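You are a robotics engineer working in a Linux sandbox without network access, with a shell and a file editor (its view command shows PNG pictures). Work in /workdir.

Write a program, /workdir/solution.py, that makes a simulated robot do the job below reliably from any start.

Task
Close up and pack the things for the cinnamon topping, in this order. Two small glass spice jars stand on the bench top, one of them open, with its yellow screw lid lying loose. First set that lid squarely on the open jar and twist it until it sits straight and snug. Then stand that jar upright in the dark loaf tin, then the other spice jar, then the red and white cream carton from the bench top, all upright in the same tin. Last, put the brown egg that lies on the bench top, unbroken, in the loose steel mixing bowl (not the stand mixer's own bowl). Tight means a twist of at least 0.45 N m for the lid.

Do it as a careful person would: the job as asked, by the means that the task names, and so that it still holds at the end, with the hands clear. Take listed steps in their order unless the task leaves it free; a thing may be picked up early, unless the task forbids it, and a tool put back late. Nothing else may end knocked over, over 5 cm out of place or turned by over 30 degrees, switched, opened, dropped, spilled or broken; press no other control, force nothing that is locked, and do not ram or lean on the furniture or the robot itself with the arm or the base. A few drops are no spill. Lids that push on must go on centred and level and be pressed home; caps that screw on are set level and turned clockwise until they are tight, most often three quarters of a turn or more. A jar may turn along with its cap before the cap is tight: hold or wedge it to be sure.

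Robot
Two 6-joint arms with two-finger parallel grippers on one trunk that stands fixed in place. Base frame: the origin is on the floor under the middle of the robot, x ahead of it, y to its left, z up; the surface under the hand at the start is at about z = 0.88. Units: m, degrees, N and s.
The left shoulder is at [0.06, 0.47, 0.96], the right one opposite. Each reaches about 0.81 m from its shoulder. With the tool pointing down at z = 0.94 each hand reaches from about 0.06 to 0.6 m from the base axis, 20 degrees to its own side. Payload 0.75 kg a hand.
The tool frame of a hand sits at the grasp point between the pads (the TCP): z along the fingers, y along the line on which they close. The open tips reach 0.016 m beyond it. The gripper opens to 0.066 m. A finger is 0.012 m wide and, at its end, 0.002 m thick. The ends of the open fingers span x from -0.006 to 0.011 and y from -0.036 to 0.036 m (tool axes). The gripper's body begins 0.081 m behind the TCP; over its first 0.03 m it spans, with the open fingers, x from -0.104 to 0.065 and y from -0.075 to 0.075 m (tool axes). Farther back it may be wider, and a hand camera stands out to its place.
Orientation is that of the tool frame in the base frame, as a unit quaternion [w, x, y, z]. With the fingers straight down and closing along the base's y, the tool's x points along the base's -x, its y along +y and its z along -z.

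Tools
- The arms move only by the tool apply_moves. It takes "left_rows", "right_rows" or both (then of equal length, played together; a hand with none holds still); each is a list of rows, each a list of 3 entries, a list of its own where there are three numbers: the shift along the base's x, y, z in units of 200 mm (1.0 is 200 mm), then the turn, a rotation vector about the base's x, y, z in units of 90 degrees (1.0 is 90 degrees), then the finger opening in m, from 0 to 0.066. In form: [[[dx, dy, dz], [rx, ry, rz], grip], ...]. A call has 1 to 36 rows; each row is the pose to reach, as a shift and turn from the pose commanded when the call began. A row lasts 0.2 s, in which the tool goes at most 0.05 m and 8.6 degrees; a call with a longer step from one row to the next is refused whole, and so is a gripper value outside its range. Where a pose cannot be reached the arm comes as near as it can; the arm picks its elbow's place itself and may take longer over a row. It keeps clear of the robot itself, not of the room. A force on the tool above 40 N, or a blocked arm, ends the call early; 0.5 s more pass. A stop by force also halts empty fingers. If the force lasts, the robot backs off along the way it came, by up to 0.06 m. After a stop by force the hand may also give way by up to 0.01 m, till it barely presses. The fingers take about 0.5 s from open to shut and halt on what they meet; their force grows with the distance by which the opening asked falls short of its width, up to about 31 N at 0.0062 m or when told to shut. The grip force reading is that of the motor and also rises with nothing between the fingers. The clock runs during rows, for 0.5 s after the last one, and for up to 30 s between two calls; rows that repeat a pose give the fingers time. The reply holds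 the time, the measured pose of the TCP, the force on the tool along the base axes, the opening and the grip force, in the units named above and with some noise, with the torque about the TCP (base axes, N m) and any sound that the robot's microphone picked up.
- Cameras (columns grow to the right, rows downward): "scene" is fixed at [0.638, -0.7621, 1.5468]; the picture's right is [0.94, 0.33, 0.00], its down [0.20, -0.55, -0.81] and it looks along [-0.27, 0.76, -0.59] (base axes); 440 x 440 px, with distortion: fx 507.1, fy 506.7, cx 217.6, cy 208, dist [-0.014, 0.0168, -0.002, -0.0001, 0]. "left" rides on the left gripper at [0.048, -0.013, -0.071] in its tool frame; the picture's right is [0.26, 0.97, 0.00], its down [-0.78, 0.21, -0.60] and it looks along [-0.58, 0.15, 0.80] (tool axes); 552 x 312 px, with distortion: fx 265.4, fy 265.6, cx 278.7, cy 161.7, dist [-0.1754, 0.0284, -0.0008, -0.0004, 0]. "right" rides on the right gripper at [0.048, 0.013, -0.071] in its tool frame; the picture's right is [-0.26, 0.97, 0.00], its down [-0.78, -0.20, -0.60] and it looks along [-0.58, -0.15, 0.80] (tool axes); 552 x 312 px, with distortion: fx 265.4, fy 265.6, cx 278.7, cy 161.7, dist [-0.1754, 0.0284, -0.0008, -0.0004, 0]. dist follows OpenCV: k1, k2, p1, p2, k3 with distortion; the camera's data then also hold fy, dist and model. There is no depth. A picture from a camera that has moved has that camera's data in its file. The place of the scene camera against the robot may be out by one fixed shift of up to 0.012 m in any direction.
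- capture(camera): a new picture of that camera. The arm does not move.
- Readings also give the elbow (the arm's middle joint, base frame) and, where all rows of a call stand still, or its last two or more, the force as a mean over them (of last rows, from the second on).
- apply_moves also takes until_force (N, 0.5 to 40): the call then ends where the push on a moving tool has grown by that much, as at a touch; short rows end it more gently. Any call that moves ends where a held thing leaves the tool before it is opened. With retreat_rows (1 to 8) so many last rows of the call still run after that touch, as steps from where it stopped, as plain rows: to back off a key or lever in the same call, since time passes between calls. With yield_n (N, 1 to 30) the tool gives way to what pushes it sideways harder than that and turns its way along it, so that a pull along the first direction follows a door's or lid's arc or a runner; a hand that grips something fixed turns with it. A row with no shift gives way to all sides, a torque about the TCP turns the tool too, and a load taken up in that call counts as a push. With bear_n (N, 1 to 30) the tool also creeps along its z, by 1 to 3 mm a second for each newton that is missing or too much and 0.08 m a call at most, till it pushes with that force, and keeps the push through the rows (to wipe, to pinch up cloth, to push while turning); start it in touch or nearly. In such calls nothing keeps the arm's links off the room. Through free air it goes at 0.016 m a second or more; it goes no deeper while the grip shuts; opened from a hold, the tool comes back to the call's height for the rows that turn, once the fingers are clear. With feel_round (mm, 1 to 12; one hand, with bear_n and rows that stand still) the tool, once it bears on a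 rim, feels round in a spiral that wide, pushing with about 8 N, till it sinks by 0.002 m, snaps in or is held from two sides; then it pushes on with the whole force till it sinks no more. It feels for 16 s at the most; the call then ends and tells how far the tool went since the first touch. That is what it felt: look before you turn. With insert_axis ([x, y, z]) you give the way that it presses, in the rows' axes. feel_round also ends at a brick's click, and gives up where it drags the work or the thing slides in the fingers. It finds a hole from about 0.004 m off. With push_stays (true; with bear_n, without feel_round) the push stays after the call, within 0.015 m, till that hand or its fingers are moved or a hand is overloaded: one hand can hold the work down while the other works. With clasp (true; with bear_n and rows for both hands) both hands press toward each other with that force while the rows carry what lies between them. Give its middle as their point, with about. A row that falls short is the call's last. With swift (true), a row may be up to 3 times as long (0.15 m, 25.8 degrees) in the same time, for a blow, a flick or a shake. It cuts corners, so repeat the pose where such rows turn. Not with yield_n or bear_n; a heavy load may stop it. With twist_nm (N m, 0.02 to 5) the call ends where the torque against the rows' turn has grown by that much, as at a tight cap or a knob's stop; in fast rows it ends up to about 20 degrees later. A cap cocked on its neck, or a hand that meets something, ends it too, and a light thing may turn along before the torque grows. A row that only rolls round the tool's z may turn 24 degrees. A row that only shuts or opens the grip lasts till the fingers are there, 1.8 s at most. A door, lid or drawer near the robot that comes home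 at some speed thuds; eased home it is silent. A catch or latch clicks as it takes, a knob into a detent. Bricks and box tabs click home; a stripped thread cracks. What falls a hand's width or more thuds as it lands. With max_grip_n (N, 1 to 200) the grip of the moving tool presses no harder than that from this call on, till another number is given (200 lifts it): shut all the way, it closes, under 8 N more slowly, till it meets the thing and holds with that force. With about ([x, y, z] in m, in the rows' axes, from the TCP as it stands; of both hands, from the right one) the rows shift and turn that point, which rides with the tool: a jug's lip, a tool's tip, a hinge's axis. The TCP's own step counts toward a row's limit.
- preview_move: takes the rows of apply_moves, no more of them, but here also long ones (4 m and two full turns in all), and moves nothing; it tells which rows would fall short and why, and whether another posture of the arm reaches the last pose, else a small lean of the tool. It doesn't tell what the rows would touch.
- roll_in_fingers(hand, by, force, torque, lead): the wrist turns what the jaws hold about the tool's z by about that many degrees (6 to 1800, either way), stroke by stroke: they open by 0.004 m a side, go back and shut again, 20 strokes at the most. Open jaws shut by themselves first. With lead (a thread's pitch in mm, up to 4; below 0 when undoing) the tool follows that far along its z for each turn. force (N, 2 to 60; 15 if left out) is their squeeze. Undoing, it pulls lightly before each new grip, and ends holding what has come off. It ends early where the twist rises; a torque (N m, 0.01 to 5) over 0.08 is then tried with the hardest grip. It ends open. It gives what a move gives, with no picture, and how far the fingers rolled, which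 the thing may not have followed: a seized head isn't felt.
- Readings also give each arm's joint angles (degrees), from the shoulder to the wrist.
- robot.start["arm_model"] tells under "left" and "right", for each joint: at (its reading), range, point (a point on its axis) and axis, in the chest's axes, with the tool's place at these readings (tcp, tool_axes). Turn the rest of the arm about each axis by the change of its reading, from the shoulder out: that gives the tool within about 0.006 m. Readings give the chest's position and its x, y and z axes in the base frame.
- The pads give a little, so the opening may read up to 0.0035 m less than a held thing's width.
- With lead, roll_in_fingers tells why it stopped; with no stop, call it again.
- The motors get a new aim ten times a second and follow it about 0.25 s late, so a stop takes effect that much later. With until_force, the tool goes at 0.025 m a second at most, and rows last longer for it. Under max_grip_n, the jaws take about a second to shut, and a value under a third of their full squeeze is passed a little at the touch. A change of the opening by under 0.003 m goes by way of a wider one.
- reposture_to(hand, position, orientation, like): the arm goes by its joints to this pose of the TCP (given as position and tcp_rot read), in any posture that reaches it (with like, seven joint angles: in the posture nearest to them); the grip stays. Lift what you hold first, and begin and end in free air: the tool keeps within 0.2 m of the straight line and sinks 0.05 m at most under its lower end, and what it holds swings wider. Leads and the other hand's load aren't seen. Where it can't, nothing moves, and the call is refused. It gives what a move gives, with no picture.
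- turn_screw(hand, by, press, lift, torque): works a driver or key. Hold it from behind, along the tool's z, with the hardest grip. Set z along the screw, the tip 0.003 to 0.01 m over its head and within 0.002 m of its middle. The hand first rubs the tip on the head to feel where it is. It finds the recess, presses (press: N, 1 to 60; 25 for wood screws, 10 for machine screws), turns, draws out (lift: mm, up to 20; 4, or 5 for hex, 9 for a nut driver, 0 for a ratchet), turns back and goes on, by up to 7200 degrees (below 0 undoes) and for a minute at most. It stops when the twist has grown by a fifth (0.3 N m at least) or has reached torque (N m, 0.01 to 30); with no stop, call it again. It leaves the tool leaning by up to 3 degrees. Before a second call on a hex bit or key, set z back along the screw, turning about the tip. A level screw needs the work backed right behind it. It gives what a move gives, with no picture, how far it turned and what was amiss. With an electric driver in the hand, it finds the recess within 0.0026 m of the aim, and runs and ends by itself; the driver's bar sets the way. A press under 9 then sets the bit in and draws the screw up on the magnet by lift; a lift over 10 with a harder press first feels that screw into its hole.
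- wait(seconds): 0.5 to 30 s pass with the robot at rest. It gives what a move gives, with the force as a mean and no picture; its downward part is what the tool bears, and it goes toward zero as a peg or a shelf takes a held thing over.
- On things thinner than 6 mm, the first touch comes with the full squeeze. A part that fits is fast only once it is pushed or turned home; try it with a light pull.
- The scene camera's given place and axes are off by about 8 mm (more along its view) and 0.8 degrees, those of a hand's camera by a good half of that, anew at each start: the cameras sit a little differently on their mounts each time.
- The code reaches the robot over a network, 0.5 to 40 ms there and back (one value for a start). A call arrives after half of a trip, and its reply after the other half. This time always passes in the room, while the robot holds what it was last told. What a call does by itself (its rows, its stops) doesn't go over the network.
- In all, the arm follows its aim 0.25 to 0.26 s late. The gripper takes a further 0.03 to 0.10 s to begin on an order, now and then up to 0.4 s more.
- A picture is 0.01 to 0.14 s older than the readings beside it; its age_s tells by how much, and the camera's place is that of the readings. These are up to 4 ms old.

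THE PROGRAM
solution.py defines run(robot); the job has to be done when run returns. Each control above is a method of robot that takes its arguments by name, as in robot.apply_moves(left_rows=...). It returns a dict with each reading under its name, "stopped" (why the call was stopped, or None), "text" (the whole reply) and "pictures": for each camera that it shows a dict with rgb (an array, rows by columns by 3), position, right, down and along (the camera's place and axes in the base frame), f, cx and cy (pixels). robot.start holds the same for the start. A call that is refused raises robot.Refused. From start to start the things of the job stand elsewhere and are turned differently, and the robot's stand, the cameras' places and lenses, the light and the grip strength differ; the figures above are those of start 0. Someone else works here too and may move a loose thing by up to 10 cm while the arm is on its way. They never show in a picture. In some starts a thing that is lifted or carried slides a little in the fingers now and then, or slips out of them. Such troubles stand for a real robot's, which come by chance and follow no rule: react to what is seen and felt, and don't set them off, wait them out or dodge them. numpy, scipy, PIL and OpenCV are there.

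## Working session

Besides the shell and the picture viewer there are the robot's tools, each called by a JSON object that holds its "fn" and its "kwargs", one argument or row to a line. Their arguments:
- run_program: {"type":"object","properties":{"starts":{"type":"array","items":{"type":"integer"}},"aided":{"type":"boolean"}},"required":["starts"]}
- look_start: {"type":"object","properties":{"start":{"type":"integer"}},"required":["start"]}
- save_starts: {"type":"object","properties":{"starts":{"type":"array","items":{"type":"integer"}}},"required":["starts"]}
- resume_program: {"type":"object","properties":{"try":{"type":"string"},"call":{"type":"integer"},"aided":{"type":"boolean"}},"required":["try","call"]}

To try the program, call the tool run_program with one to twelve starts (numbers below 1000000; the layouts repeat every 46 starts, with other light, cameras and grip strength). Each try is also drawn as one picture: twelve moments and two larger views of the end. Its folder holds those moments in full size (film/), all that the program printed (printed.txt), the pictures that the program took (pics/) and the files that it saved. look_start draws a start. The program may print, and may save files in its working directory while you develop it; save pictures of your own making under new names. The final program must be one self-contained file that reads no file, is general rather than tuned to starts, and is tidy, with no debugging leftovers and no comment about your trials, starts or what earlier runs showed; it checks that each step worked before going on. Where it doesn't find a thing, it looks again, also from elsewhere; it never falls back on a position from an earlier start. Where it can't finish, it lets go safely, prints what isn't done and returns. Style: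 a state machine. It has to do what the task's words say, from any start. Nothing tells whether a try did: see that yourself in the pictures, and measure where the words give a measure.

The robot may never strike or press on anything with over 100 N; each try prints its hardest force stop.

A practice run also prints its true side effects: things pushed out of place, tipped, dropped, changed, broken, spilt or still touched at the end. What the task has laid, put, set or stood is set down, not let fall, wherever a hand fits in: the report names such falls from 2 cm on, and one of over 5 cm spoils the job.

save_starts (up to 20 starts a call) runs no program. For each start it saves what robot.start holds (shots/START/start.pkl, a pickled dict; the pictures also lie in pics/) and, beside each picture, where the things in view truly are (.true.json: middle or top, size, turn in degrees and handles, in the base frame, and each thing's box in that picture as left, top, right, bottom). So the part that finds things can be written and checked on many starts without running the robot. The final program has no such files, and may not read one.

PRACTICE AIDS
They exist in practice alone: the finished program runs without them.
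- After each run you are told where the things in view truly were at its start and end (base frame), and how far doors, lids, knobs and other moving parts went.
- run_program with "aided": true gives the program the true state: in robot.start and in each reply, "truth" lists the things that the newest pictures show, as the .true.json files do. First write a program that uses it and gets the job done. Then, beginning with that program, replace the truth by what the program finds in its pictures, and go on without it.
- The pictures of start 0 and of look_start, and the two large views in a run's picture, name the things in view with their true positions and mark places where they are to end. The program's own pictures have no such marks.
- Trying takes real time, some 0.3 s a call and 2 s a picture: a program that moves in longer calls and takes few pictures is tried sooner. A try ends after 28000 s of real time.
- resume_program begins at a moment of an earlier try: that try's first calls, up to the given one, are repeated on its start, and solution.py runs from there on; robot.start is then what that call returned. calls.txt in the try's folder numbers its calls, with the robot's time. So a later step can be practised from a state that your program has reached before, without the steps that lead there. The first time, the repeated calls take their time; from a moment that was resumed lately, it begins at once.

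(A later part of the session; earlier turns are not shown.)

```bash
cd /workdir && cat src/p8_job.py
```

```text
# ---------------------------------------------------------------------------------------------
# The job as a state machine: each state returns the next one
# ---------------------------------------------------------------------------------------------

# A thing to move, a function that gives its goals and their costs (none for the egg), and what it goes in or on.
Errand = collections.namedtuple("Errand", "name goals destination")


class Job(Scout):
    """survey -> choose, which takes up the first open step, and to which every step comes back by review:

        choose -> [find_neck] -> pick -> carry -> set_down -> review     a jar, the lid or the carton
        choose -> hold_jar -> tighten ... -> release_jar -> review       the lid is screwed tight
        choose -> pick -> carry_egg -> review                            the egg
        choose -> pick -> slide -> review                                the bowl, into reach and back
        choose -> seek -> choose                                         a thing is lost

    A state whose check fails leads to recover, and too many of those to give_up.
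    """

    MOST_SETBACKS, MOST_ATTEMPTS = 30, 12
    # Torque readings, which hold about 0.08 N m of the wrist's own friction, and degrees of turn.
    SNUG, ENOUGH, TIGHT, FIRM = 0.4, 0.53, 0.58, 0.68
    LEAST_TURN, MOST_TURN = 100, 800

    def __init__(self, robot):
        super().__init__(robot)
        self.holder, self.turner = self.hands
        self.overview, self.surveyed, self.bowl_home = [], False, None
        self.turned, self.tight = None, False
        self.hand, self.errand, self.transfer = self.turner, None, None
        self.attempts = collections.Counter()

    def run(self):
        state = self.survey
        while state:
            try:
                state = state()
            except Exception as trouble:  # a failed check, a refused call or a fault: none may leave the hands shut
                print(f"{type(trouble).__name__} in {state.__name__}: {trouble}")
                self.attempts["recovery"] += 1
                state = self.recover if self.attempts["recovery"] <= self.MOST_SETBACKS else self.give_up
        print("Not done: " + "; ".join(self.steps_left()) if self.steps_left() else "The job is done.")

    def is_in(self, name, vessel):
        return name in self.things and vessel in self.things and self.things[vessel].holds(self.things[name])

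    def packed(self, name):
        return self.is_in(name, "tin") and self.things[name].upright()

    def bowl_at_home(self):
        return self.bowl_home is None or norm(self.things["bowl"].pose[:3, 3] - self.bowl_home) < 0.04

    def steps_left(self):
        steps = {"screw the lid on tight": self.tight,
                 **{f"stand the {name} in the tin": self.packed(name) for name in TIN_SLOTS},
                 "put the egg in the bowl": self.is_in("egg", "bowl"),
                 "slide the bowl back to its place": self.bowl_at_home(),
                 **{f"find the {name}": False for name in sorted(self.lost)}}
        return [step for step, done in steps.items() if not done]

    # ----- States: looking and deciding -----

    def survey(self):
        """Calibrate the arms, then find the bench and everything on it."""
        views = self.overview = self.overview + self.tour()
        if calibrate([hand.arm for hand in self.hands], views) < 150:
            raise Setback("too little is seen to calibrate the arms")
        self.things.clear()
        for name in SHAPES:
            self.find(name, views, nearby=False)
        missing = [name for name in SHAPES if name not in self.things]
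        if missing:
            raise Setback("not seen: " + ", ".join(missing))
        self.room.bench = np.median([thing.foot() for thing in self.things.values()])
        self.things.update({name: self.room.resting(name) for name in self.things})
        self.room.edge, self.surveyed = Plan(views, self.room.bench).front_edge(), True
        return self.choose

    def review(self):
        """Stand back and see how things stand after a step."""
        views = [self.look(self.hand)]
        for hand in sorted(self.hands, key=lambda hand: -hand.pose()[2, 3]):
            self.park(hand, self.things[self.errand.name].middle())
        views += [self.look(hand) for hand in self.hands]
        showing = self.in_view(self.errand.name, views)
        if showing:
            self.sight(self.errand.name, showing)
        self.track(views, self.errand.name)
        return self.choose

    def seek(self):
        """Look all over the bench for what is lost, checking first that nothing stands in a false place."""
        self.attempts.update("seek " + name for name in self.lost)
        views = self.tour()
        self.track(views)
        for name in sorted(self.lost):
            self.find(name, views, nearby=False)
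        return self.choose

    def choose(self):
        """Take up the first step that is still open."""
        if any(self.attempts["seek " + name] < 2 for name in self.lost):
            return self.seek
        if not self.tight:
            return self.choose_capping()
        for name in TIN_SLOTS:
            if not self.packed(name):
                return self.begin(Errand(name, lambda: tin_goals(self.room, name), "tin"))
        if not self.is_in("egg", "bowl"):
            return self.choose_egg()
        if not self.bowl_at_home():
            return self.begin(Errand("bowl", self.bowl_back_goals, None))
        return None

    def choose_capping(self):
        """From when the lid is seen on the neck, it and the jar count as one thing."""
        jar = self.things["open jar"]
        if self.turned is not None and "lid" in self.things and self.room.lid_on_jar():
            jar.shape = LIDDED_JAR
            del self.things["lid"]
        if not jar.upright() or capping_costs(self.room, self.holder, self.turner, jar.pose[None, :3, 3])[0] > 14:
            return self.begin(self.jar_to_edge())
        return self.begin(Errand("lid", self.neck_goals, "open jar")) if "lid" in self.things else self.hold_jar

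    def choose_egg(self):
        """A bowl that is too far off, or in the egg's way, is slid nearer first and slid back afterward."""
        room, hand, bowl = self.room, self.turner, self.things["bowl"]
        in_reach = plan_egg_release(room, hand, 0.006 * UP, bowl)[2] < 8
        if (in_reach and np.isfinite(pick_costs(room, hand, "egg").min())) or self.attempts["bowl"] > 3:
            return self.begin(Errand("egg", None, "bowl"))
        near_goals = bowl_near_goals(room, hand)
        if near_goals[1].min() > 25 and not self.attempts["egg"]:
            return self.begin(self.aside("egg"))
        if self.bowl_home is None:
            self.bowl_home = bowl.pose[:3, 3].copy()
        return self.begin(Errand("bowl", lambda: near_goals, None))

    def begin(self, errand):
        """Plan how to pick a thing so that it can be brought to its goal, or else a detour that makes it easier."""
        self.attempts[errand.name] += 1
        if self.attempts[errand.name] > self.MOST_ATTEMPTS or self.lost & {errand.name, errand.destination}:
            return self.give_up
        self.errand, self.transfer = errand, self.plan(errand)
        if not self.transfer or (errand.name == "lid" and self.attempts["lid"] < 3 and self.transfer.cost > 15):
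            for detour in [self.aside(errand.name)] + ([] if self.transfer else self.make_room(errand.name)):
                transfer = self.plan(detour)
                if transfer:
                    self.errand, self.transfer = detour, transfer
                    break
        if not self.transfer:
            raise Setback(f"there is no way to move the {errand.name}")
        self.hand, self.attempts["carry"] = self.transfer.hand, 0
        return self.find_neck if self.errand.destination == "open jar" else self.pick

    def plan(self, errand):
        if errand.goals:
            return plan_transfer(self.room, self.hands, errand.name, *errand.goals())
        costs = pick_costs(self.room, self.turner, "egg")
        best = costs.argmin()
        return Transfer(costs[best], self.turner, GRIPS[EGG].poses[best]) if np.isfinite(costs[best]) else None

    def aside(self, name, step=None):
        """To put a thing on the bench a step away, as a rule toward the side from which it is best handled."""
        place, side = self.things[name].middle(), 0.2 if name in ("other jar", "carton") else -0.2
        place += [0.0, np.clip(side - place[1], -0.05, 0.05), 0.0] if step is None else step
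        return Errand(name, lambda: bench_goals(self.room, self.hands, name, place), None)

    def make_room(self, name):
        """Errands that take loose things away from beside a thing, the nearest first."""
        offsets = {other: (thing.middle() - self.things[name].middle()) * [1, 1, 0]
                   for other, thing in self.things.items()
                   if not (other == name or other in self.lost or thing.shape.hollow or self.packed(other))}
        return [self.jar_to_edge() if other == "open jar" and not self.tight else self.aside(other, 0.1 * unit(offset))
                for other, offset in sorted(offsets.items(), key=lambda item: norm(item[1])) if norm(offset) < 0.13]

    def jar_to_edge(self):
        return Errand("open jar", lambda: capping_goals(self.room, self.holder, self.turner), None)

    def neck_goals(self):
        return standing_goals(self.room, "lid", [self.room.seat()[:3, 3]], [0.0], skip=["open jar"])

    def bowl_back_goals(self):
        way_out = unit(self.things["bowl"].pose[:3, 3] - self.bowl_home)
        left_over = np.array([0.0, 0.01, 0.02, 0.03])
        return bowl_goals(self.room, self.bowl_home + left_over[:, None] * way_out, 100 * left_over)

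    # ----- States: moving a thing -----

    def close_on(self, hand, name, tool, grip, stand_off):
        """Go in along the fingers to a grasp and shut them."""
        hand.settle(backed(tool, stand_off), 0.003)
        if not hand.approach(tool, tool[:3, 2], 0.0015):
            hand.move(backed(tool, stand_off))
            raise Setback(f"the fingers met something on the way to the {name}")
        hand.set_grip(0.0, max_grip_n=grip.force)
        thing, tool = self.things[name], hand.pose()
        if not grip.fits(hand.width()):
            hand.set_grip(grip.before)
            hand.move(backed(tool, stand_off))
            raise Setback(f"the fingers missed the {name}")
        if not thing.shape.hollow:
            thing.pose = shifted(thing.pose, tool[:3, 1] * ((tool[:3, 3] - thing.middle()) @ tool[:3, 1]))
        hand.load, hand.grasp = name, np.linalg.inv(thing.pose) @ tool

    def find_neck(self):
        """Measure the jar from where its lid is to be put on, as the lid will hide the neck then."""
        hand, planned = self.hand, self.things["open jar"].middle()
        hand.grip = GRIPS[LID].before
        self.swing(hand, shifted(self.transfer.goal @ self.transfer.grasp, 0.025 * UP))
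        as_planned = self.spot(hand, "open jar") and norm(self.things["open jar"].middle() - planned) < 0.012
        return self.pick if as_planned else self.choose

    def pick(self):
        """Look at the thing from close by, grip it and lift it."""
        hand, name, grasp = self.hand, self.errand.name, self.transfer.grasp
        grip, planned = GRIPS[self.things[name].shape], self.things[name].middle()
        hand.grip = grip.before
        self.park(self.other(hand), self.things[self.errand.destination or name].middle())
        self.swing(hand, backed(self.things[name].pose @ grasp, grip.stand_off))
        if not self.spot(hand, name) or norm(self.things[name].middle() - planned) > 0.012:
            return self.choose
        self.close_on(hand, name, self.things[name].pose @ grasp, grip, grip.stand_off)
        if name == "bowl":
            return self.slide
        hand.aloft = True
        hand.move(self.transfer.way[0] if self.transfer.way else shifted(hand.pose(), 0.015 * UP), step=0.015)
        return self.carry if self.errand.goals else self.carry_egg

    def check_load(self):
        """Check that the thing is still well held, and that its destination is still in its place."""
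        hand = self.hand
        if not GRIPS[self.things[hand.load].shape].fits(hand.width()):
            raise Setback(f"the {hand.load} has left the fingers")
        own, destination = self.look(hand), self.errand.destination
        if self.track_load(hand, own) > 0.015 and self.attempts[hand.load] < 5:
            self.put_down(hand)
            raise Setback(f"the {hand.load} has slid in the fingers")
        over = destination and norm((self.things[destination].middle() - hand.pose()[:3, 3])[:2]) < 0.1
        jar = self.things["open jar"]
        self.track([own, self.look(self.other(hand))], destination if over else None)
        if destination in self.lost or (destination == "open jar" and self.things["open jar"] is not jar):
            raise Setback(f"the {destination} is not where it was")

    def carry(self):
        """Bring the held thing over its goal, which is planned anew from each look."""
        hand = self.hand
        for _ in range(5):
            self.check_load()
            self.transfer = plan_transfer(self.room, [hand], hand.load, *self.errand.goals(), hand.grasp)
            if not self.transfer:
                raise Setback(f"there is no way to bring the {hand.load} to its place")
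            shift, rotation = difference(self.transfer.way[-1], hand.pose())
            if norm(shift) < 0.015 and norm(rotation) < 0.3:
                return self.set_down
            hand.move(*self.transfer.way, step=0.02)
        raise Setback(f"the {hand.load} does not stay over its place")

    def press(self, end):
        """Go on down to about this pose with the held thing. Returns whether it is borne there."""
        hand = self.hand
        for depth in np.arange(0.003, 0.02, 0.005):
            level = hand.pose()[2, 3]
            hand.move(shifted(end, -depth * UP), step=0.006, free=False)
            if hand.pose()[2, 3] > max(level - 0.003, end[2, 3] - depth + 0.004):
                return True
        return False

    def lower(self, end):
        return self.hand.approach(shifted(end, 0.018 * UP), -UP, 0.002) and self.press(end)

    def seat_lid(self, end):
        """Lower the lid on the neck; where it lands on the rim, it is lifted and tried a little to the side."""
        hand = self.hand
        for aside in [0.0, *ring(0.0016, 0.0, 4)]:
            goal = shifted(end, aside)
            if not hand.approach(shifted(goal, 0.018 * UP), -UP, 0.001):
                return False
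            hand.move(shifted(goal, 0.003 * UP), step=0.005, free=False)
            if hand.pose()[2, 3] < end[2, 3] + 0.008:
                return self.press(goal) and hand.pose()[2, 3] < end[2, 3] + 0.005
        return False

    def let_go(self, hand):
        """Take the load off the arm and open the fingers just clear of the thing."""
        hand.relax()
        hand.aloft = False
        if hand.load:
            self.things[hand.load].pose, hand.load = hand.pose() @ np.linalg.inv(hand.grasp), None
        hand.set_grip(np.clip(hand.width() + 0.014, hand.grip, OPEN), max_grip_n=200.0)

    def withdraw(self, hand):
        """Take the open fingers off the thing: upward as far as the arm reaches, or back if they lie level."""
        tool = hand.pose()
        goals = [shifted(tool, 0.075 * UP), backed(shifted(tool, 0.045 * UP), 0.035), backed(tool, HOLD_BACK)]
        for goal in goals if tool[2, 2] < -0.3 else goals[::-1]:
            if hand.joint_path([goal]) is not None:
                hand.move(goal, step=0.015)
                break

    def set_down(self):
        """Lower the thing until it is borne, and only then let it go."""
        hand, name, above = self.hand, self.errand.name, self.transfer.way[-1]
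        capping, end = self.errand.destination == "open jar", self.transfer.goal @ hand.grasp
        hand.settle(above, 0.003)
        if not (self.seat_lid(end) if capping else self.lower(end)):
            hand.move(above)
            raise Setback(f"the {name} does not come to rest in its place")
        self.let_go(hand)
        self.things[name].pose = self.transfer.goal
        if capping:
            self.turned = 0.0
        self.withdraw(hand)
        return self.review

    def slide(self):
        """Slide the bowl along the bench by its rim."""
        hand = self.hand
        end = at_level(self.transfer.goal @ hand.grasp, hand.pose()[2, 3])
        hand.move(end, step=0.008)
        self.room.shift("bowl", difference(self.transfer.goal, self.things["bowl"].pose)[0])
        self.let_go(hand)
        self.things["bowl"].pose = self.transfer.goal
        hand.move(backed(hand.pose(), 0.05), step=0.015)
        return self.review

    def carry_egg(self):
        """Bring the egg over the bowl, look again, and put it on the bottom."""
        hand = self.hand
        for _ in range(2):
            self.check_load()
            egg_in_tool = apply(np.linalg.inv(hand.grasp), EGG.middle)
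            end, drop, cost = plan_egg_release(self.room, hand, egg_in_tool, self.things["bowl"])
            if np.isinf(cost):
                raise Setback("the bowl is out of reach")
            self.swing(hand, hand.arm.forward(hand.arm.postures(end)[0] + 0.2 * RISE))
        above, level = hand.pose()[2, 3], end[2, 3]
        hand.dip(level + 0.015)
        if hand.pose()[2, 3] > level + 0.028:
            hand.dip(above)
            raise Setback("the hand met the bowl")
        hand.dip(level - 0.004 - drop, free=False)
        self.let_go(hand)
        self.things["egg"].pose = make_pose(self.things["bowl"].pose[:3, 3] + FLOOR * UP)
        hand.dip(above)
        return self.review

    # ----- States: screwing the lid on -----

    def hold_jar(self):
        """Grip the jar from the side, so that it cannot turn with its lid."""
        hand = self.hand = self.holder
        self.errand = Errand("open jar", None, None)
        self.attempts["hold"] += 1
        if self.attempts["hold"] > 6:
            return self.give_up
        hand.grip, jar = OPEN, self.things["open jar"].pose
        tool = hold_options(self.room, hand, jar[None, :3, 3])[0][0]
        self.swing(hand, backed(tool, HOLD_BACK))
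        if not self.spot(hand, "open jar"):
            return self.choose
        tool = shifted(tool, difference(self.things["open jar"].pose, jar)[0])
        self.close_on(hand, "open jar", tool, JAR_GRIP, HOLD_BACK)
        hand.relax()
        return self.tighten

    def torque(self):
        return self.readings[self.turner.name + "_wrist_torque"][2]

    def spin(self, degrees, step, **options):
        """Turn the last joint of the turning hand; clockwise from above is positive."""
        hand, angles = self.turner, np.linspace(0.0, np.radians(degrees), int(abs(degrees) / step) + 1)[1:]
        return hand.play([hand.aim + [0.0, 0.0, 0.0, 0.0, 0.0, angle] for angle in angles], **options)

    def twist(self):
        """Turn the gripped lid as far as the wrist goes. Returns whether it came to sit snug."""
        while self.turner.read_angles()[5] < np.radians(110):
            before = self.turner.read_angles()[5]
            stopped = self.spin(45, 3, twist_nm=self.SNUG)
            self.turned += np.degrees(self.turner.read_angles()[5] - before)
            if "torque" in (stopped or "") or self.torque() > self.SNUG:
                return True
            if stopped:
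                raise Setback(f"the twist was stopped: {stopped}")
        return False

    def firm_up(self):
        """Turn on in small steps until the lid is firm or the jar turns along. Returns the highest torque."""
        peak = 0.0
        for _ in range(10):
            self.spin(2.5, 2.5)
            peak = max(peak, self.torque())
            if peak > self.FIRM:
                break
        return peak

    def grip_lid(self):
        """Grip the lid from above, with the wrist wound back, and press it lightly on the neck."""
        hand, grip = self.turner, GRIPS[LID]
        hand.grip = grip.before
        axes = np.array([tool_axes(heading, 0) for heading in AROUND])
        tools = make_pose(self.room.seat()[:3, 3] + LID_HOLD * UP, axes)
        first = np.abs(hand.arm.postures(tools)[0][:, 5] + np.radians(145)).argmin()
        self.swing(hand, backed(tools[first], 0.04))
        if not self.sight("open jar", [self.look(hand)]):
            raise Setback("the lid is not seen on the jar")
        self.close_on(hand, "open jar", make_pose(self.room.seat()[:3, 3] + LID_HOLD * UP, axes[first]), grip, 0.04)
        hand.move(shifted(hand.pose(), -0.008 * UP), free=False)

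    def tighten(self):
        """One stroke on the lid. A lid that binds at once is cocked; one that never binds is off the thread."""
        self.grip_lid()
        snug = self.twist()
        if snug and self.turned < self.LEAST_TURN:
            self.spin(-self.turned, 3)
        elif snug:
            self.attempts["firm up"] += 1
            self.tight = self.firm_up() > (self.TIGHT if self.attempts["firm up"] < 3 else self.ENOUGH)
        jar, self.turner.load = self.things["open jar"], None
        jar.pose[:2, 3], jar.shape = self.turner.pose()[:2, 3], JAR if self.tight else LIDDED_JAR
        self.holder.grasp = np.linalg.inv(jar.pose) @ self.holder.pose()
        self.let_go(self.turner)
        self.withdraw(self.turner)
        if self.tight:
            return self.release_jar
        if self.attempts["firm up"] > 4:
            return self.give_up
        if self.turned < self.LEAST_TURN or (self.turned > self.MOST_TURN and not snug):
            self.turned = None
            raise Setback("the lid does not run on its thread")
        return self.tighten

    def release_jar(self):
        """Leave the jar standing well on the bench."""
        hand, jar = self.holder, self.things["open jar"]
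        self.park(self.turner)
        inward = np.array([self.room.edge + 0.036 - jar.pose[0, 3], 0.0, 0.0])
        free = self.room.gaps(shifted(jar.pose, inward), JAR.skin, ["open jar"], False).min() > 0.01
        if inward[0] > 0.005 and free and hand.joint_path([shifted(hand.pose(), inward)]) is not None:
            hand.move(shifted(hand.pose(), inward), step=0.005)
        hand.grip = OPEN
        self.let_go(hand)
        self.withdraw(hand)
        return self.review

    # ----- States: after a setback -----

    def carrying(self, hand):
        return hand.aloft and GRIPS[self.things[hand.load].shape].fits(hand.width())

    def put_down(self, hand):
        """Lower what the hand carries until something bears it."""
        while self.carrying(hand):
            level = hand.pose()[2, 3]
            hand.move(shifted(hand.pose(), -0.015 * UP), step=0.006, free=False)
            hand.aloft = hand.pose()[2, 3] < level - 0.004

    def get_clear(self, hand):
        """Open a hand that bears nothing and take it away from the things."""
        name = hand.load
        if not hand.grip:
            self.let_go(hand)
        if name:
            self.things[name] = self.room.resting(name)
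        if hand.pose()[2, 3] < self.room.bench + 0.2:
            self.withdraw(hand)

    def recover(self):
        """Go on with a thing that is still held, or put it aside; else get clear and look again."""
        if not self.surveyed:
            return self.survey if self.tours < 3 else self.give_up
        if self.carrying(self.hand):
            self.attempts["carry"] += 1
            if self.attempts["carry"] > 2 or self.hand.load == "lid" or self.errand.destination in self.lost:
                self.errand = self.aside(self.hand.load)
            if self.attempts["carry"] < 6:
                return self.carry if self.errand.goals else self.carry_egg
            self.put_down(self.hand)
        for hand in (self.turner, self.holder):
            self.get_clear(hand)
        if self.things["open jar"].shape is LIDDED_JAR:
            self.things["open jar"].shape, self.things["lid"] = OPEN_JAR, Thing(LID, self.room.seat())
        return self.review

    def give_up(self):
        """Put down what is held and take the hands away."""
        for hand in (self.turner, self.holder):
            for step in (self.put_down, self.get_clear, self.park):
                    step(hand)


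def run(robot):
    Job(robot).run()
```

```bash
cd /workdir && cat src/p7_scout.py src/p4_vision.py
```

```text
# ---------------------------------------------------------------------------------------------
# Keeping track of the things
# ---------------------------------------------------------------------------------------------

SHAPES = {"tin": TIN, "bowl": BOWL, "carton": CARTON, "other jar": JAR, "lid": LID, "open jar": OPEN_JAR, "egg": EGG}
MIDDLE = np.array([0.42, 0.0, NOMINAL_BENCH])  # where an idle hand looks

# Poses (x, y, z, heading, lean, roll) that show the whole bench and work every joint.
TOUR = {"left": [(0.20, 0.51, 1.18, 5, 30, 75), (0.26, 0.37, 1.17, -20, 30, 85), (0.27, 0.29, 1.16, -70, -5, 0),
                 (0.21, 0.30, 1.14, -55, 35, -50), (0.34, 0.31, 1.29, -70, 40, -80), (0.45, 0.14, 1.21, -50, 35, -45),
                 (0.27, 0.18, 1.20, -30, 35, 0), (0.20, 0.07, 1.24, -50, 40, 0), (0.21, 0.07, 1.17, -50, 20, 0),
                 (0.18, 0.02, 1.10, -15, 20, -45), (0.24, 0.08, 1.18, 10, 20, 0)],
        "right": [(0.18, -0.24, 1.25, 25, 35, 80), (0.50, -0.24, 1.16, -20, 30, 35), (0.47, -0.25, 1.17, 50, 25, 85),
                  (0.47, -0.20, 1.25, 5, 40, 0), (0.43, -0.12, 1.19, 10, 35, 0), (0.42, -0.14, 1.11, -25, 5, 0),
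                  (0.22, -0.05, 1.16, 10, 25, 15), (0.30, -0.18, 1.14, -15, -15, -30),
                  (0.29, -0.19, 1.13, 10, 25, -65), (0.42, -0.19, 1.18, 60, 10, -40), (0.30, -0.19, 1.24, 35, 15, 0)]}
TOUR_CHANGES = np.array([(0, 0, 0, 0, 0, 0), (0.02, -0.02, 0.02, 15, -10, 0), (0.02, 0.02, 0, -15, -5, 0)])


class Scout:
    """Moves the hands through free air and keeps the picture of the room up to date."""

    SEEN = 0.38  # the score from which a fit is trusted as a measurement

    def __init__(self, robot):
        self.readings = dict(robot.start)
        self.hands = [Hand(robot, name, self.readings) for name in HANDS]
        self.room = Room()
        self.things = self.room.things
        self.tours, self.false_alarms, self.lost = 0, collections.Counter(), set()

    def other(self, hand):
        return self.hands[1 - self.hands.index(hand)]

    def look(self, hand):
        view, other = hand.look(), self.other(hand)
        view.other_hand = [carried(other.pose(), spheres) for spheres in (finger_spheres(other.width()), BODY_SPHERES)]
        return view

    def travel(self, hand, goal):
        spheres = loaded_spheres(self.things[hand.load].shape, hand.grasp) if hand.load else gripper_spheres(OPEN)
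        path = plan_swing(self.room, hand, goal, spheres, self.other(hand), [hand.load])
        if path is None:
            raise Setback(f"the {hand.name} hand has no free way")
        hand.run(path)
        if hand.load:
            self.things[hand.load].pose = hand.pose() @ np.linalg.inv(hand.grasp)

    def park(self, hand, target=None):
        """Take a free hand out of the way, facing the target if there is one."""
        goal = lookout(hand, MIDDLE if target is None else target)
        shift, rotation = difference(goal, hand.pose())
        if not hand.load and (norm(shift) > 0.02 or (target is not None and norm(rotation) > 0.15)):
            self.travel(hand, goal)

    def swing(self, hand, goal):
        self.park(self.other(hand))
        self.travel(hand, goal)

    def look_from(self, poses_of):
        """Pictures by each free hand from those poses, listed by the given function, that it can get to."""
        views = []
        for hand in [hand for hand in self.hands if not hand.load]:
            for pose in poses_of(hand):
                with contextlib.suppress(Setback):
                    self.swing(hand, pose)
                    views.append(self.look(hand))
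            self.park(hand)
        return views

    def tour(self):
        """Pictures of the whole bench, taken from other places each time."""
        aside = TOUR_CHANGES[self.tours % len(TOUR_CHANGES)]
        self.tours += 1
        return self.look_from(lambda hand: [make_pose(row[:3], tool_axes(*row[3:])) for row in TOUR[hand.name] + aside])

    def in_view(self, name, views):
        thing, others = self.things[name], self.room.others(name)
        points = apply(thing.pose, thing.shape.skin[:, :3])
        points = points[points[:, 2] > thing.middle()[2]]
        return [view for view in views if norm(thing.middle() - view.position) < 0.75
                and view.shows(view.project(points), view.hidden(thing, others)).mean() > 0.7]

    def refit(self, name, views, shift=0.012):
        thing = self.room.resting(name)
        degrees = 800 * shift if thing.shape.symmetry or not thing.upright() else 0.0
        rounds = (1.0, 0.3, 0.08) if shift < 0.02 else (1.0, 0.4, 0.15, 0.04)
        return fit(thing, views, bench_moves(shift, degrees, 0.003), self.room.others(name), rounds)

    def marked(self, name, views, aside=0.0):
        """How much more of a thing's colour shows where it should than round about."""
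        thing = self.things[name]
        if not thing.shape.mark:
            return 0.0
        colour, height, radius = thing.shape.mark

        def share(view, size):
            pixels = view.project(apply(thing.pose, height * UP) + aside + ring(size * radius, 0.0, 12))
            shown = view.shows(pixels, view.fingers)
            return sample(view.colours[colour], pixels[None])[0] @ shown / max(shown.sum(), 4)

        return max(np.median([share(view, 0.5) - share(view, 2.4) for view in views]), 0.0)

    def confirms(self, name, views, seen, lenient=True):
        """Whether a fit near a thing's place shows it there. Each needless search for it lowers the bar."""
        least = seen.shape.chance - 0.06 * lenient * self.false_alarms[name]
        return (seen.score + 0.3 * self.marked(name, views) > least
                and seen.score > self.refit(name, views, 0.03).score - 0.15)

    def sight(self, name, views):
        """Measure anew where a thing is, near its last place. Returns whether it is seen there."""
        seen = self.refit(name, views)
        there = self.confirms(name, views, seen)
        if there:
            self.things[name] = seen if seen.score > self.SEEN else self.things[name]
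            self.lost.discard(name)
        return there

    def stays(self, name, views, lenient=True):
        """Whether the views show a thing in its place. What lies in the bowl may have rolled a little."""
        if name in self.room.within("bowl")[1:]:
            if max(self.marked(name, views, aside) for aside in [0.0, *ring(0.02, 0.0, 8)]) > 0.4:
                return True
        return self.confirms(name, views, self.refit(name, views, 0.007), lenient)

    def find(self, name, views, nearby=True):
        """Look for a thing in the views, near its last place or all over the bench. Returns whether it is found."""
        known = self.things.get(name)
        shape = known.shape if known else SHAPES[name]
        others = self.room.others(*self.room.within(name)) if known else self.room.others()
        plan = Plan(views, self.room.bench, *((known.middle()[:2], (0.26, 0.26)) if nearby else ()))
        found = [thing for rest in shape.rests() for thing in plan.find(shape, others, rest)]
        if known:
            found.append(self.refit(name, views))
        if known and name == "lid":
            found.append(fit(Thing(LID, self.room.seat()), views, bench_moves(0.012, 0.0, 0.003)))
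        found = [thing for thing in found if thing.score > shape.chance_anywhere + (0.0 if thing.upright() else 0.1)]
        if not found:
            return False
        best = max(found, key=lambda thing: thing.score)
        if known:
            self.room.shift(name, best.pose[:3, 3] - known.pose[:3, 3])
        self.things[name] = best
        self.lost.discard(name)
        return True

    def search(self, name):
        """Look from several sides for a thing that may not be where it was. If it is not found, it is lost."""
        target = self.things[name].middle()
        views = self.look_from(lambda hand: viewpoints(self.room, hand, target) + [lookout(hand, target)])
        showing = self.in_view(name, views)
        self.lost.add(name)
        if showing and self.stays(name, showing, lenient=False):
            self.sight(name, showing)
            self.lost.discard(name)
        else:
            self.find(name, views)
        self.false_alarms[name] += name not in self.lost and norm(self.things[name].middle() - target) < 0.012

    def spot(self, hand, name):
        """Measure a thing from where the hand is, or else search for it. Returns whether it was in its place."""
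        there = self.sight(name, [self.look(hand)])
        if not there:
            self.search(name)
        return there

    def track(self, views, needed=None):
        """Check that the things in view are still in their places, and search for those that are not."""
        unseen = self.lost | {hand.load for hand in self.hands}
        for name in [name for name in self.things if name not in unseen]:
            showing = self.in_view(name, views)
            if (showing or name == needed) and not self.stays(name, showing or views):
                self.search(name)

    def track_load(self, hand, view):
        """See how the held thing sits in the fingers, in which it may have slid or turned. Returns how far it sank."""
        tool, thing = hand.pose(), self.things[hand.load]
        thing.pose = tool @ np.linalg.inv(hand.grasp)
        x, y, z = tool[:3, :3].T
        moves = np.r_[np.c_[[0.004 * x, 0.003 * y, 0.005 * z], np.zeros((3, 3))], [np.r_[0.0, 0.0, 0.0, 0.1 * y]]]
        slides = np.arange(0.0, max(thing.top() - tool[2, 3], 0.0) + 0.016, 0.009)
        fits = [fit(Thing(thing.shape, shifted(thing.pose, -slide * UP)), [view], moves, self.room.others(hand.load),
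                    (1.0, 0.5, 0.2, 0.08)) for slide in slides]
        best = max(fits, key=lambda seen: seen.score + 0.08 * (seen is fits[0]))
        if best.score > self.SEEN:
            self.things[hand.load], hand.grasp = best, np.linalg.inv(best.pose) @ tool
        return thing.middle()[2] - best.middle()[2]


# ---------------------------------------------------------------------------------------------
# Fitting a shape to the edges in pictures
# ---------------------------------------------------------------------------------------------

TABLE = 81  # cells across the outline in which edges are noted for each of its points


def sample(image, pixels):
    pixels = pixels.astype(np.float32)
    return cv2.remap(image, pixels[..., 0], pixels[..., 1], cv2.INTER_LINEAR, borderMode=cv2.BORDER_REPLICATE)


def contour(view, thing, blocked):
    """For each part, points of its outline that the view shows: (part, points, pixels, inward normals)."""
    eye, found = (view.position - thing.pose[:3, 3]) @ thing.pose[:3, :3], []
    for part in sorted(thing.shape.parts, key=lambda part: norm(part.points.mean(0) - eye)):
        local = (apply(thing.pose, part.points) - view.position) @ view.pose[:3, :3]
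        if local[:, 2].min() < 0.01:
            continue
        flat = (local[:, :2] / local[:, 2:]).astype(np.float32)
        order = cv2.convexHull(flat, returnPoints=False)[:, 0]
        order = np.r_[order, order[0]]
        run = np.r_[0.0, np.cumsum(norm(np.diff(flat[order], axis=0)))]
        marks = np.linspace(0.0, run[-1], int(np.clip(run[-1] * view.lens[0, 0] / 4, 12, 72)), endpoint=False)
        own = np.stack([np.stack([np.interp((marks + shift) % run[-1], run, axis) for axis in part.points[order].T], 1)
                        for shift in (-0.004, 0.0, 0.004)])
        points = apply(thing.pose, own)
        before, pixels, after = view.project(points)
        normals = unit(after - before) @ np.array([[0.0, 1.0], [-1.0, 0.0]])
        shown = (own[1, :, 2] > part.heights[0]) & (own[1, :, 2] < part.heights[1]) & view.shows(pixels, blocked)
        if shown.sum() >= 4:
            found.append((part, points[1, shown], pixels[shown], normals[shown]))
        if not thing.shape.hollow:
            blocked = blocked | view.outline(points[1], 2)
    return found


def edge_profiles(view, colour, pixels, normals, offsets):
    """How clearly an edge crosses each normal at each of the evenly spaced offsets, from 0 to 1."""
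    lines = pixels[:, None] + offsets[:, None] * normals[:, None]
    aside = 1.2 * normals[:, None, ::-1] * [1, -1]
    one, other = sample(view.channels, lines + aside), sample(view.channels, lines - aside)
    level = (one[..., 0] + other[..., 0]) / 2 + 25
    across = norm(np.gradient(one + other, offsets, axis=1)) / 2
    strength = across ** 2 / (across ** 2 + 3 * (norm(one - other) / 2.4) ** 2 + (0.035 * level) ** 2)
    peaks = (across >= np.roll(across, 1, 1)) & (across > np.roll(across, -1, 1))
    peaks[:, [0, -1]] = False
    if colour:
        inside, outside = (sample(view.colours[colour], lines + side * normals[:, None]) for side in (2.5, -2.5))
        strength *= (0.35 + 0.65 * inside) * (1 - 0.8 * outside)
    return (strength * peaks).astype(np.float32)


def twisted(pose, centre, twist):
    rotation = turn(twist[3:])
    return make_pose(centre + twist[:3] + rotation @ (pose[:3, 3] - centre), rotation @ pose[:3, :3])


def edge_tables(thing, views, masks, moves):
    """For every outline point: its view, how many table cells it shifts with each move, and its table
    of edges near that point, each edge smeared as wide as the search is coarse."""
    rows, cells = [], np.linspace(-1.0, 1.0, TABLE)
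    for number, (view, blocked) in enumerate(zip(views, masks)):
        for part, points, pixels, normals in contour(view, thing, blocked):
            shifts = moves[:, None, :3] + np.cross(moves[:, None, 3:], points - thing.middle())
            slopes = ((view.project(points + 0.01 * shifts) - pixels) * normals).sum(-1).T / 0.01
            blur = np.hypot(0.7, 0.0006 * view.lens[0, 0] / norm(thing.middle() - view.position))
            reach = np.abs(slopes).sum(1).max() + 4 * blur
            offsets = np.linspace(-reach, reach, 2 * int(max(reach / 0.7, TABLE // 4)) + 1)
            edges = edge_profiles(view, part.colour, pixels, normals, offsets)
            smear = np.exp(-0.5 * ((cells[:, None] * reach - offsets) / max(blur, reach / 14)) ** 2)
            table = np.cbrt(edges ** 3 @ (smear.T ** 3).astype(np.float32))
            rows.append((np.full(len(points), number), slopes * (TABLE // 2) / reach, np.minimum(table, 1.0)))
    return [np.concatenate(column) for column in zip(*rows)]


def fit(thing, views, moves, others=(), rounds=(1.0, 0.3, 0.08)):
    """The thing moved to where its outline lies best on edges, within the given twists either way.
    Its score is the share of the outline that has edges; it is low where little of it is in view."""
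    views = sorted((view for view in views if view.may_show(thing)),
                   key=lambda view: norm(view.position - thing.middle()))[:8]
    masks = [view.hidden(thing, others) for view in views]
    thing, random = Thing(thing.shape, thing.pose), np.random.default_rng(0)
    for scale in rounds:
        tables = edge_tables(thing, views, masks, moves * scale)
        if not tables:
            return Thing(thing.shape, thing.pose)
        _, slopes, table = tables
        best, starts = np.zeros(len(moves)), np.arange(len(table)) * TABLE + TABLE // 2 + 0.5
        for spread in (1.0, 0.35, 0.12):
            trials = np.clip(best + spread * random.uniform(-1, 1, (50 * len(moves) + 50, len(moves))), -1, 1)
            trials[0] = best
            sums = table.ravel()[(starts + trials @ slopes.T).astype(int)].sum(1)
            best = trials[np.argmax(sums - 0.5 * (trials ** 2).sum(1))]
        thing.pose = twisted(thing.pose, thing.middle(), best @ moves * scale)
        thing.score = sums.max() / (len(table) + 12)
    return thing


def bench_moves(shift, degrees=0.0, rise=0.0):
    """The twists by which a thing on the bench may be off."""
    moves = np.diag([shift, shift, rise, 0.0, 0.0, np.radians(degrees)])
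    return moves[moves.any(1)]


# ---------------------------------------------------------------------------------------------
# Finding things: the pictures are laid over each other as plans of the bench
# ---------------------------------------------------------------------------------------------

class Plan:
    """A grid over a part of the bench, with rows along x and columns along y."""

    CELL = 0.003

    def __init__(self, views, bench, centre=(0.52, 0.0), half=(0.36, 0.62)):
        self.views, self.bench = views, bench
        spans = [np.arange(middle - reach, middle + reach, self.CELL) for middle, reach in zip(centre, half)]
        self.cells = np.stack(np.meshgrid(*spans, [bench], indexing="ij"), -1)[:, :, 0].astype(np.float32)

    def mean(self, height, measure):
        """The mean over the views of a measure, taken from the view and the pixels of the cells."""
        total, count = np.zeros(self.cells.shape[:2], np.float32), 0.5
        for view in self.views:
            pixels = view.project(self.cells + height * UP)
            weight = view.shows(pixels, view.fingers) / (1 + (norm(self.cells - view.position) / 0.5) ** 4)
            total, count = total + weight * measure(view, pixels), count + weight
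        return total / count

    def spots(self, colour, height, radius):
        """How much more of the colour lies within the radius than round it."""
        def contrast(view, pixels):
            share = sample(view.colours[colour], pixels)
            inner, outer = (cv2.GaussianBlur(share, (0, 0), size * radius / self.CELL) for size in (0.5, 1.3))
            return inner - outer
        return self.mean(height, contrast)

    def edges(self, height):
        """Edges as complex numbers with twice the angle of their normals."""
        def edge(view, pixels):
            level = np.log(sample(view.channels[..., 0], pixels) + 25)
            slope = cv2.Sobel(level, cv2.CV_32F, 0, 1) + 1j * cv2.Sobel(level, cv2.CV_32F, 1, 0)
            return slope ** 2 / (np.abs(slope) ** 2 + 0.5)
        return self.mean(height, edge)

    def rim_match(self, edges, rim):
        """How well the edges run along a closed line of points, laid about each cell."""
        ends = np.roll(rim, 1, 0)
        half = int(norm(rim[:, :2]).max() / self.CELL) + 3
        pattern = np.zeros((2 * half + 1, 2 * half + 1, 2), np.float32)
        for one, other in zip(rim[:, :2], ends[:, :2]):
            angle = 2 * np.arctan2(*(other - one)[::-1]) + np.pi
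            line = [tuple(np.round(point[::-1] / self.CELL + half).astype(int).tolist()) for point in (one, other)]
            cv2.line(pattern, *line, (np.cos(angle), np.sin(angle)), 2)
        pattern /= norm(pattern).sum()
        return sum(cv2.filter2D(part.astype(np.float32), -1, pattern[..., k], borderType=cv2.BORDER_CONSTANT)
                   for k, part in enumerate((edges.real, edges.imag)))

    def peaks(self, votes, count):
        highest = np.argwhere((votes > 0.02) & (votes >= cv2.dilate(votes, np.ones((11, 11)))))
        return sorted(map(tuple, highest), key=lambda cell: -votes[cell])[:count]

    def guesses(self, shape, rest, count):
        """Likely poses of a shape that rests in the given way, in groups that share one sighting."""
        if shape.hollow:
            rim = (shape.parts[0].points + shape.parts[1].points) / 2
            edges, turns = self.edges(rim[0, 2]), [yawed(yaw) for yaw in range(0, shape.symmetry + 1, 4)]
            votes = np.array([self.rim_match(edges, rim @ axes.T) for axes in turns])
            return [[make_pose(self.cells[cell], turns[votes[:, cell[0], cell[1]].argmax()])]
                    for cell in self.peaks(votes.max(0), count)]
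        colour, height, radius = shape.mark
        standing = rest[2, 2] > 0.9
        marks = apply(rest, [height * UP] if standing else [height * UP, (shape.height - height) * UP])
        turns = [yawed(yaw) for yaw in range(0, max(shape.symmetry, 1) if standing else 360, 30)]
        return [[make_pose(self.cells[cell] - axes @ (mark * [1, 1, 0]), axes) @ rest
                 for axes in turns for mark in marks]
                for cell in self.peaks(self.spots(colour, marks[0, 2], radius), count)]

    def find(self, shape, others, rest):
        """The fits of the shape at its likely places, where it stands clear of the other things."""
        fits = []
        for group in map(np.array, self.guesses(shape, rest, 4)):
            degrees = 18.0 if len(group) > 1 else 6.0 if shape.symmetry else 0.0
            for shift in (0.024, 0.01):
                moves = bench_moves(shift, degrees)
                tries = [fit(Thing(shape, pose), self.views, moves, others, (1.0, 0.4)) for pose in group]
                best = np.argmax([thing.score for thing in tries])
                group = shifted(group, (tries[best].pose - group[best])[:3, 3])
            thing = fit(tries[best], self.views, bench_moves(0.006, degrees / 2, 0.005), others)
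            if not any(other.distance(thing.middle()) < 0.008 for other in others if not other.shape.hollow):
                fits.append(thing)
        return fits

    def front_edge(self):
        """The x of the bench's front edge: the first long line across the plan."""
        lines = np.clip(self.edges(-0.002).real, 0.0, None).mean(1)
        places = self.cells[:, 0, 0]
        return places[np.argmax(lines * (places > 0.21) * (places < 0.45))] - 0.01
```

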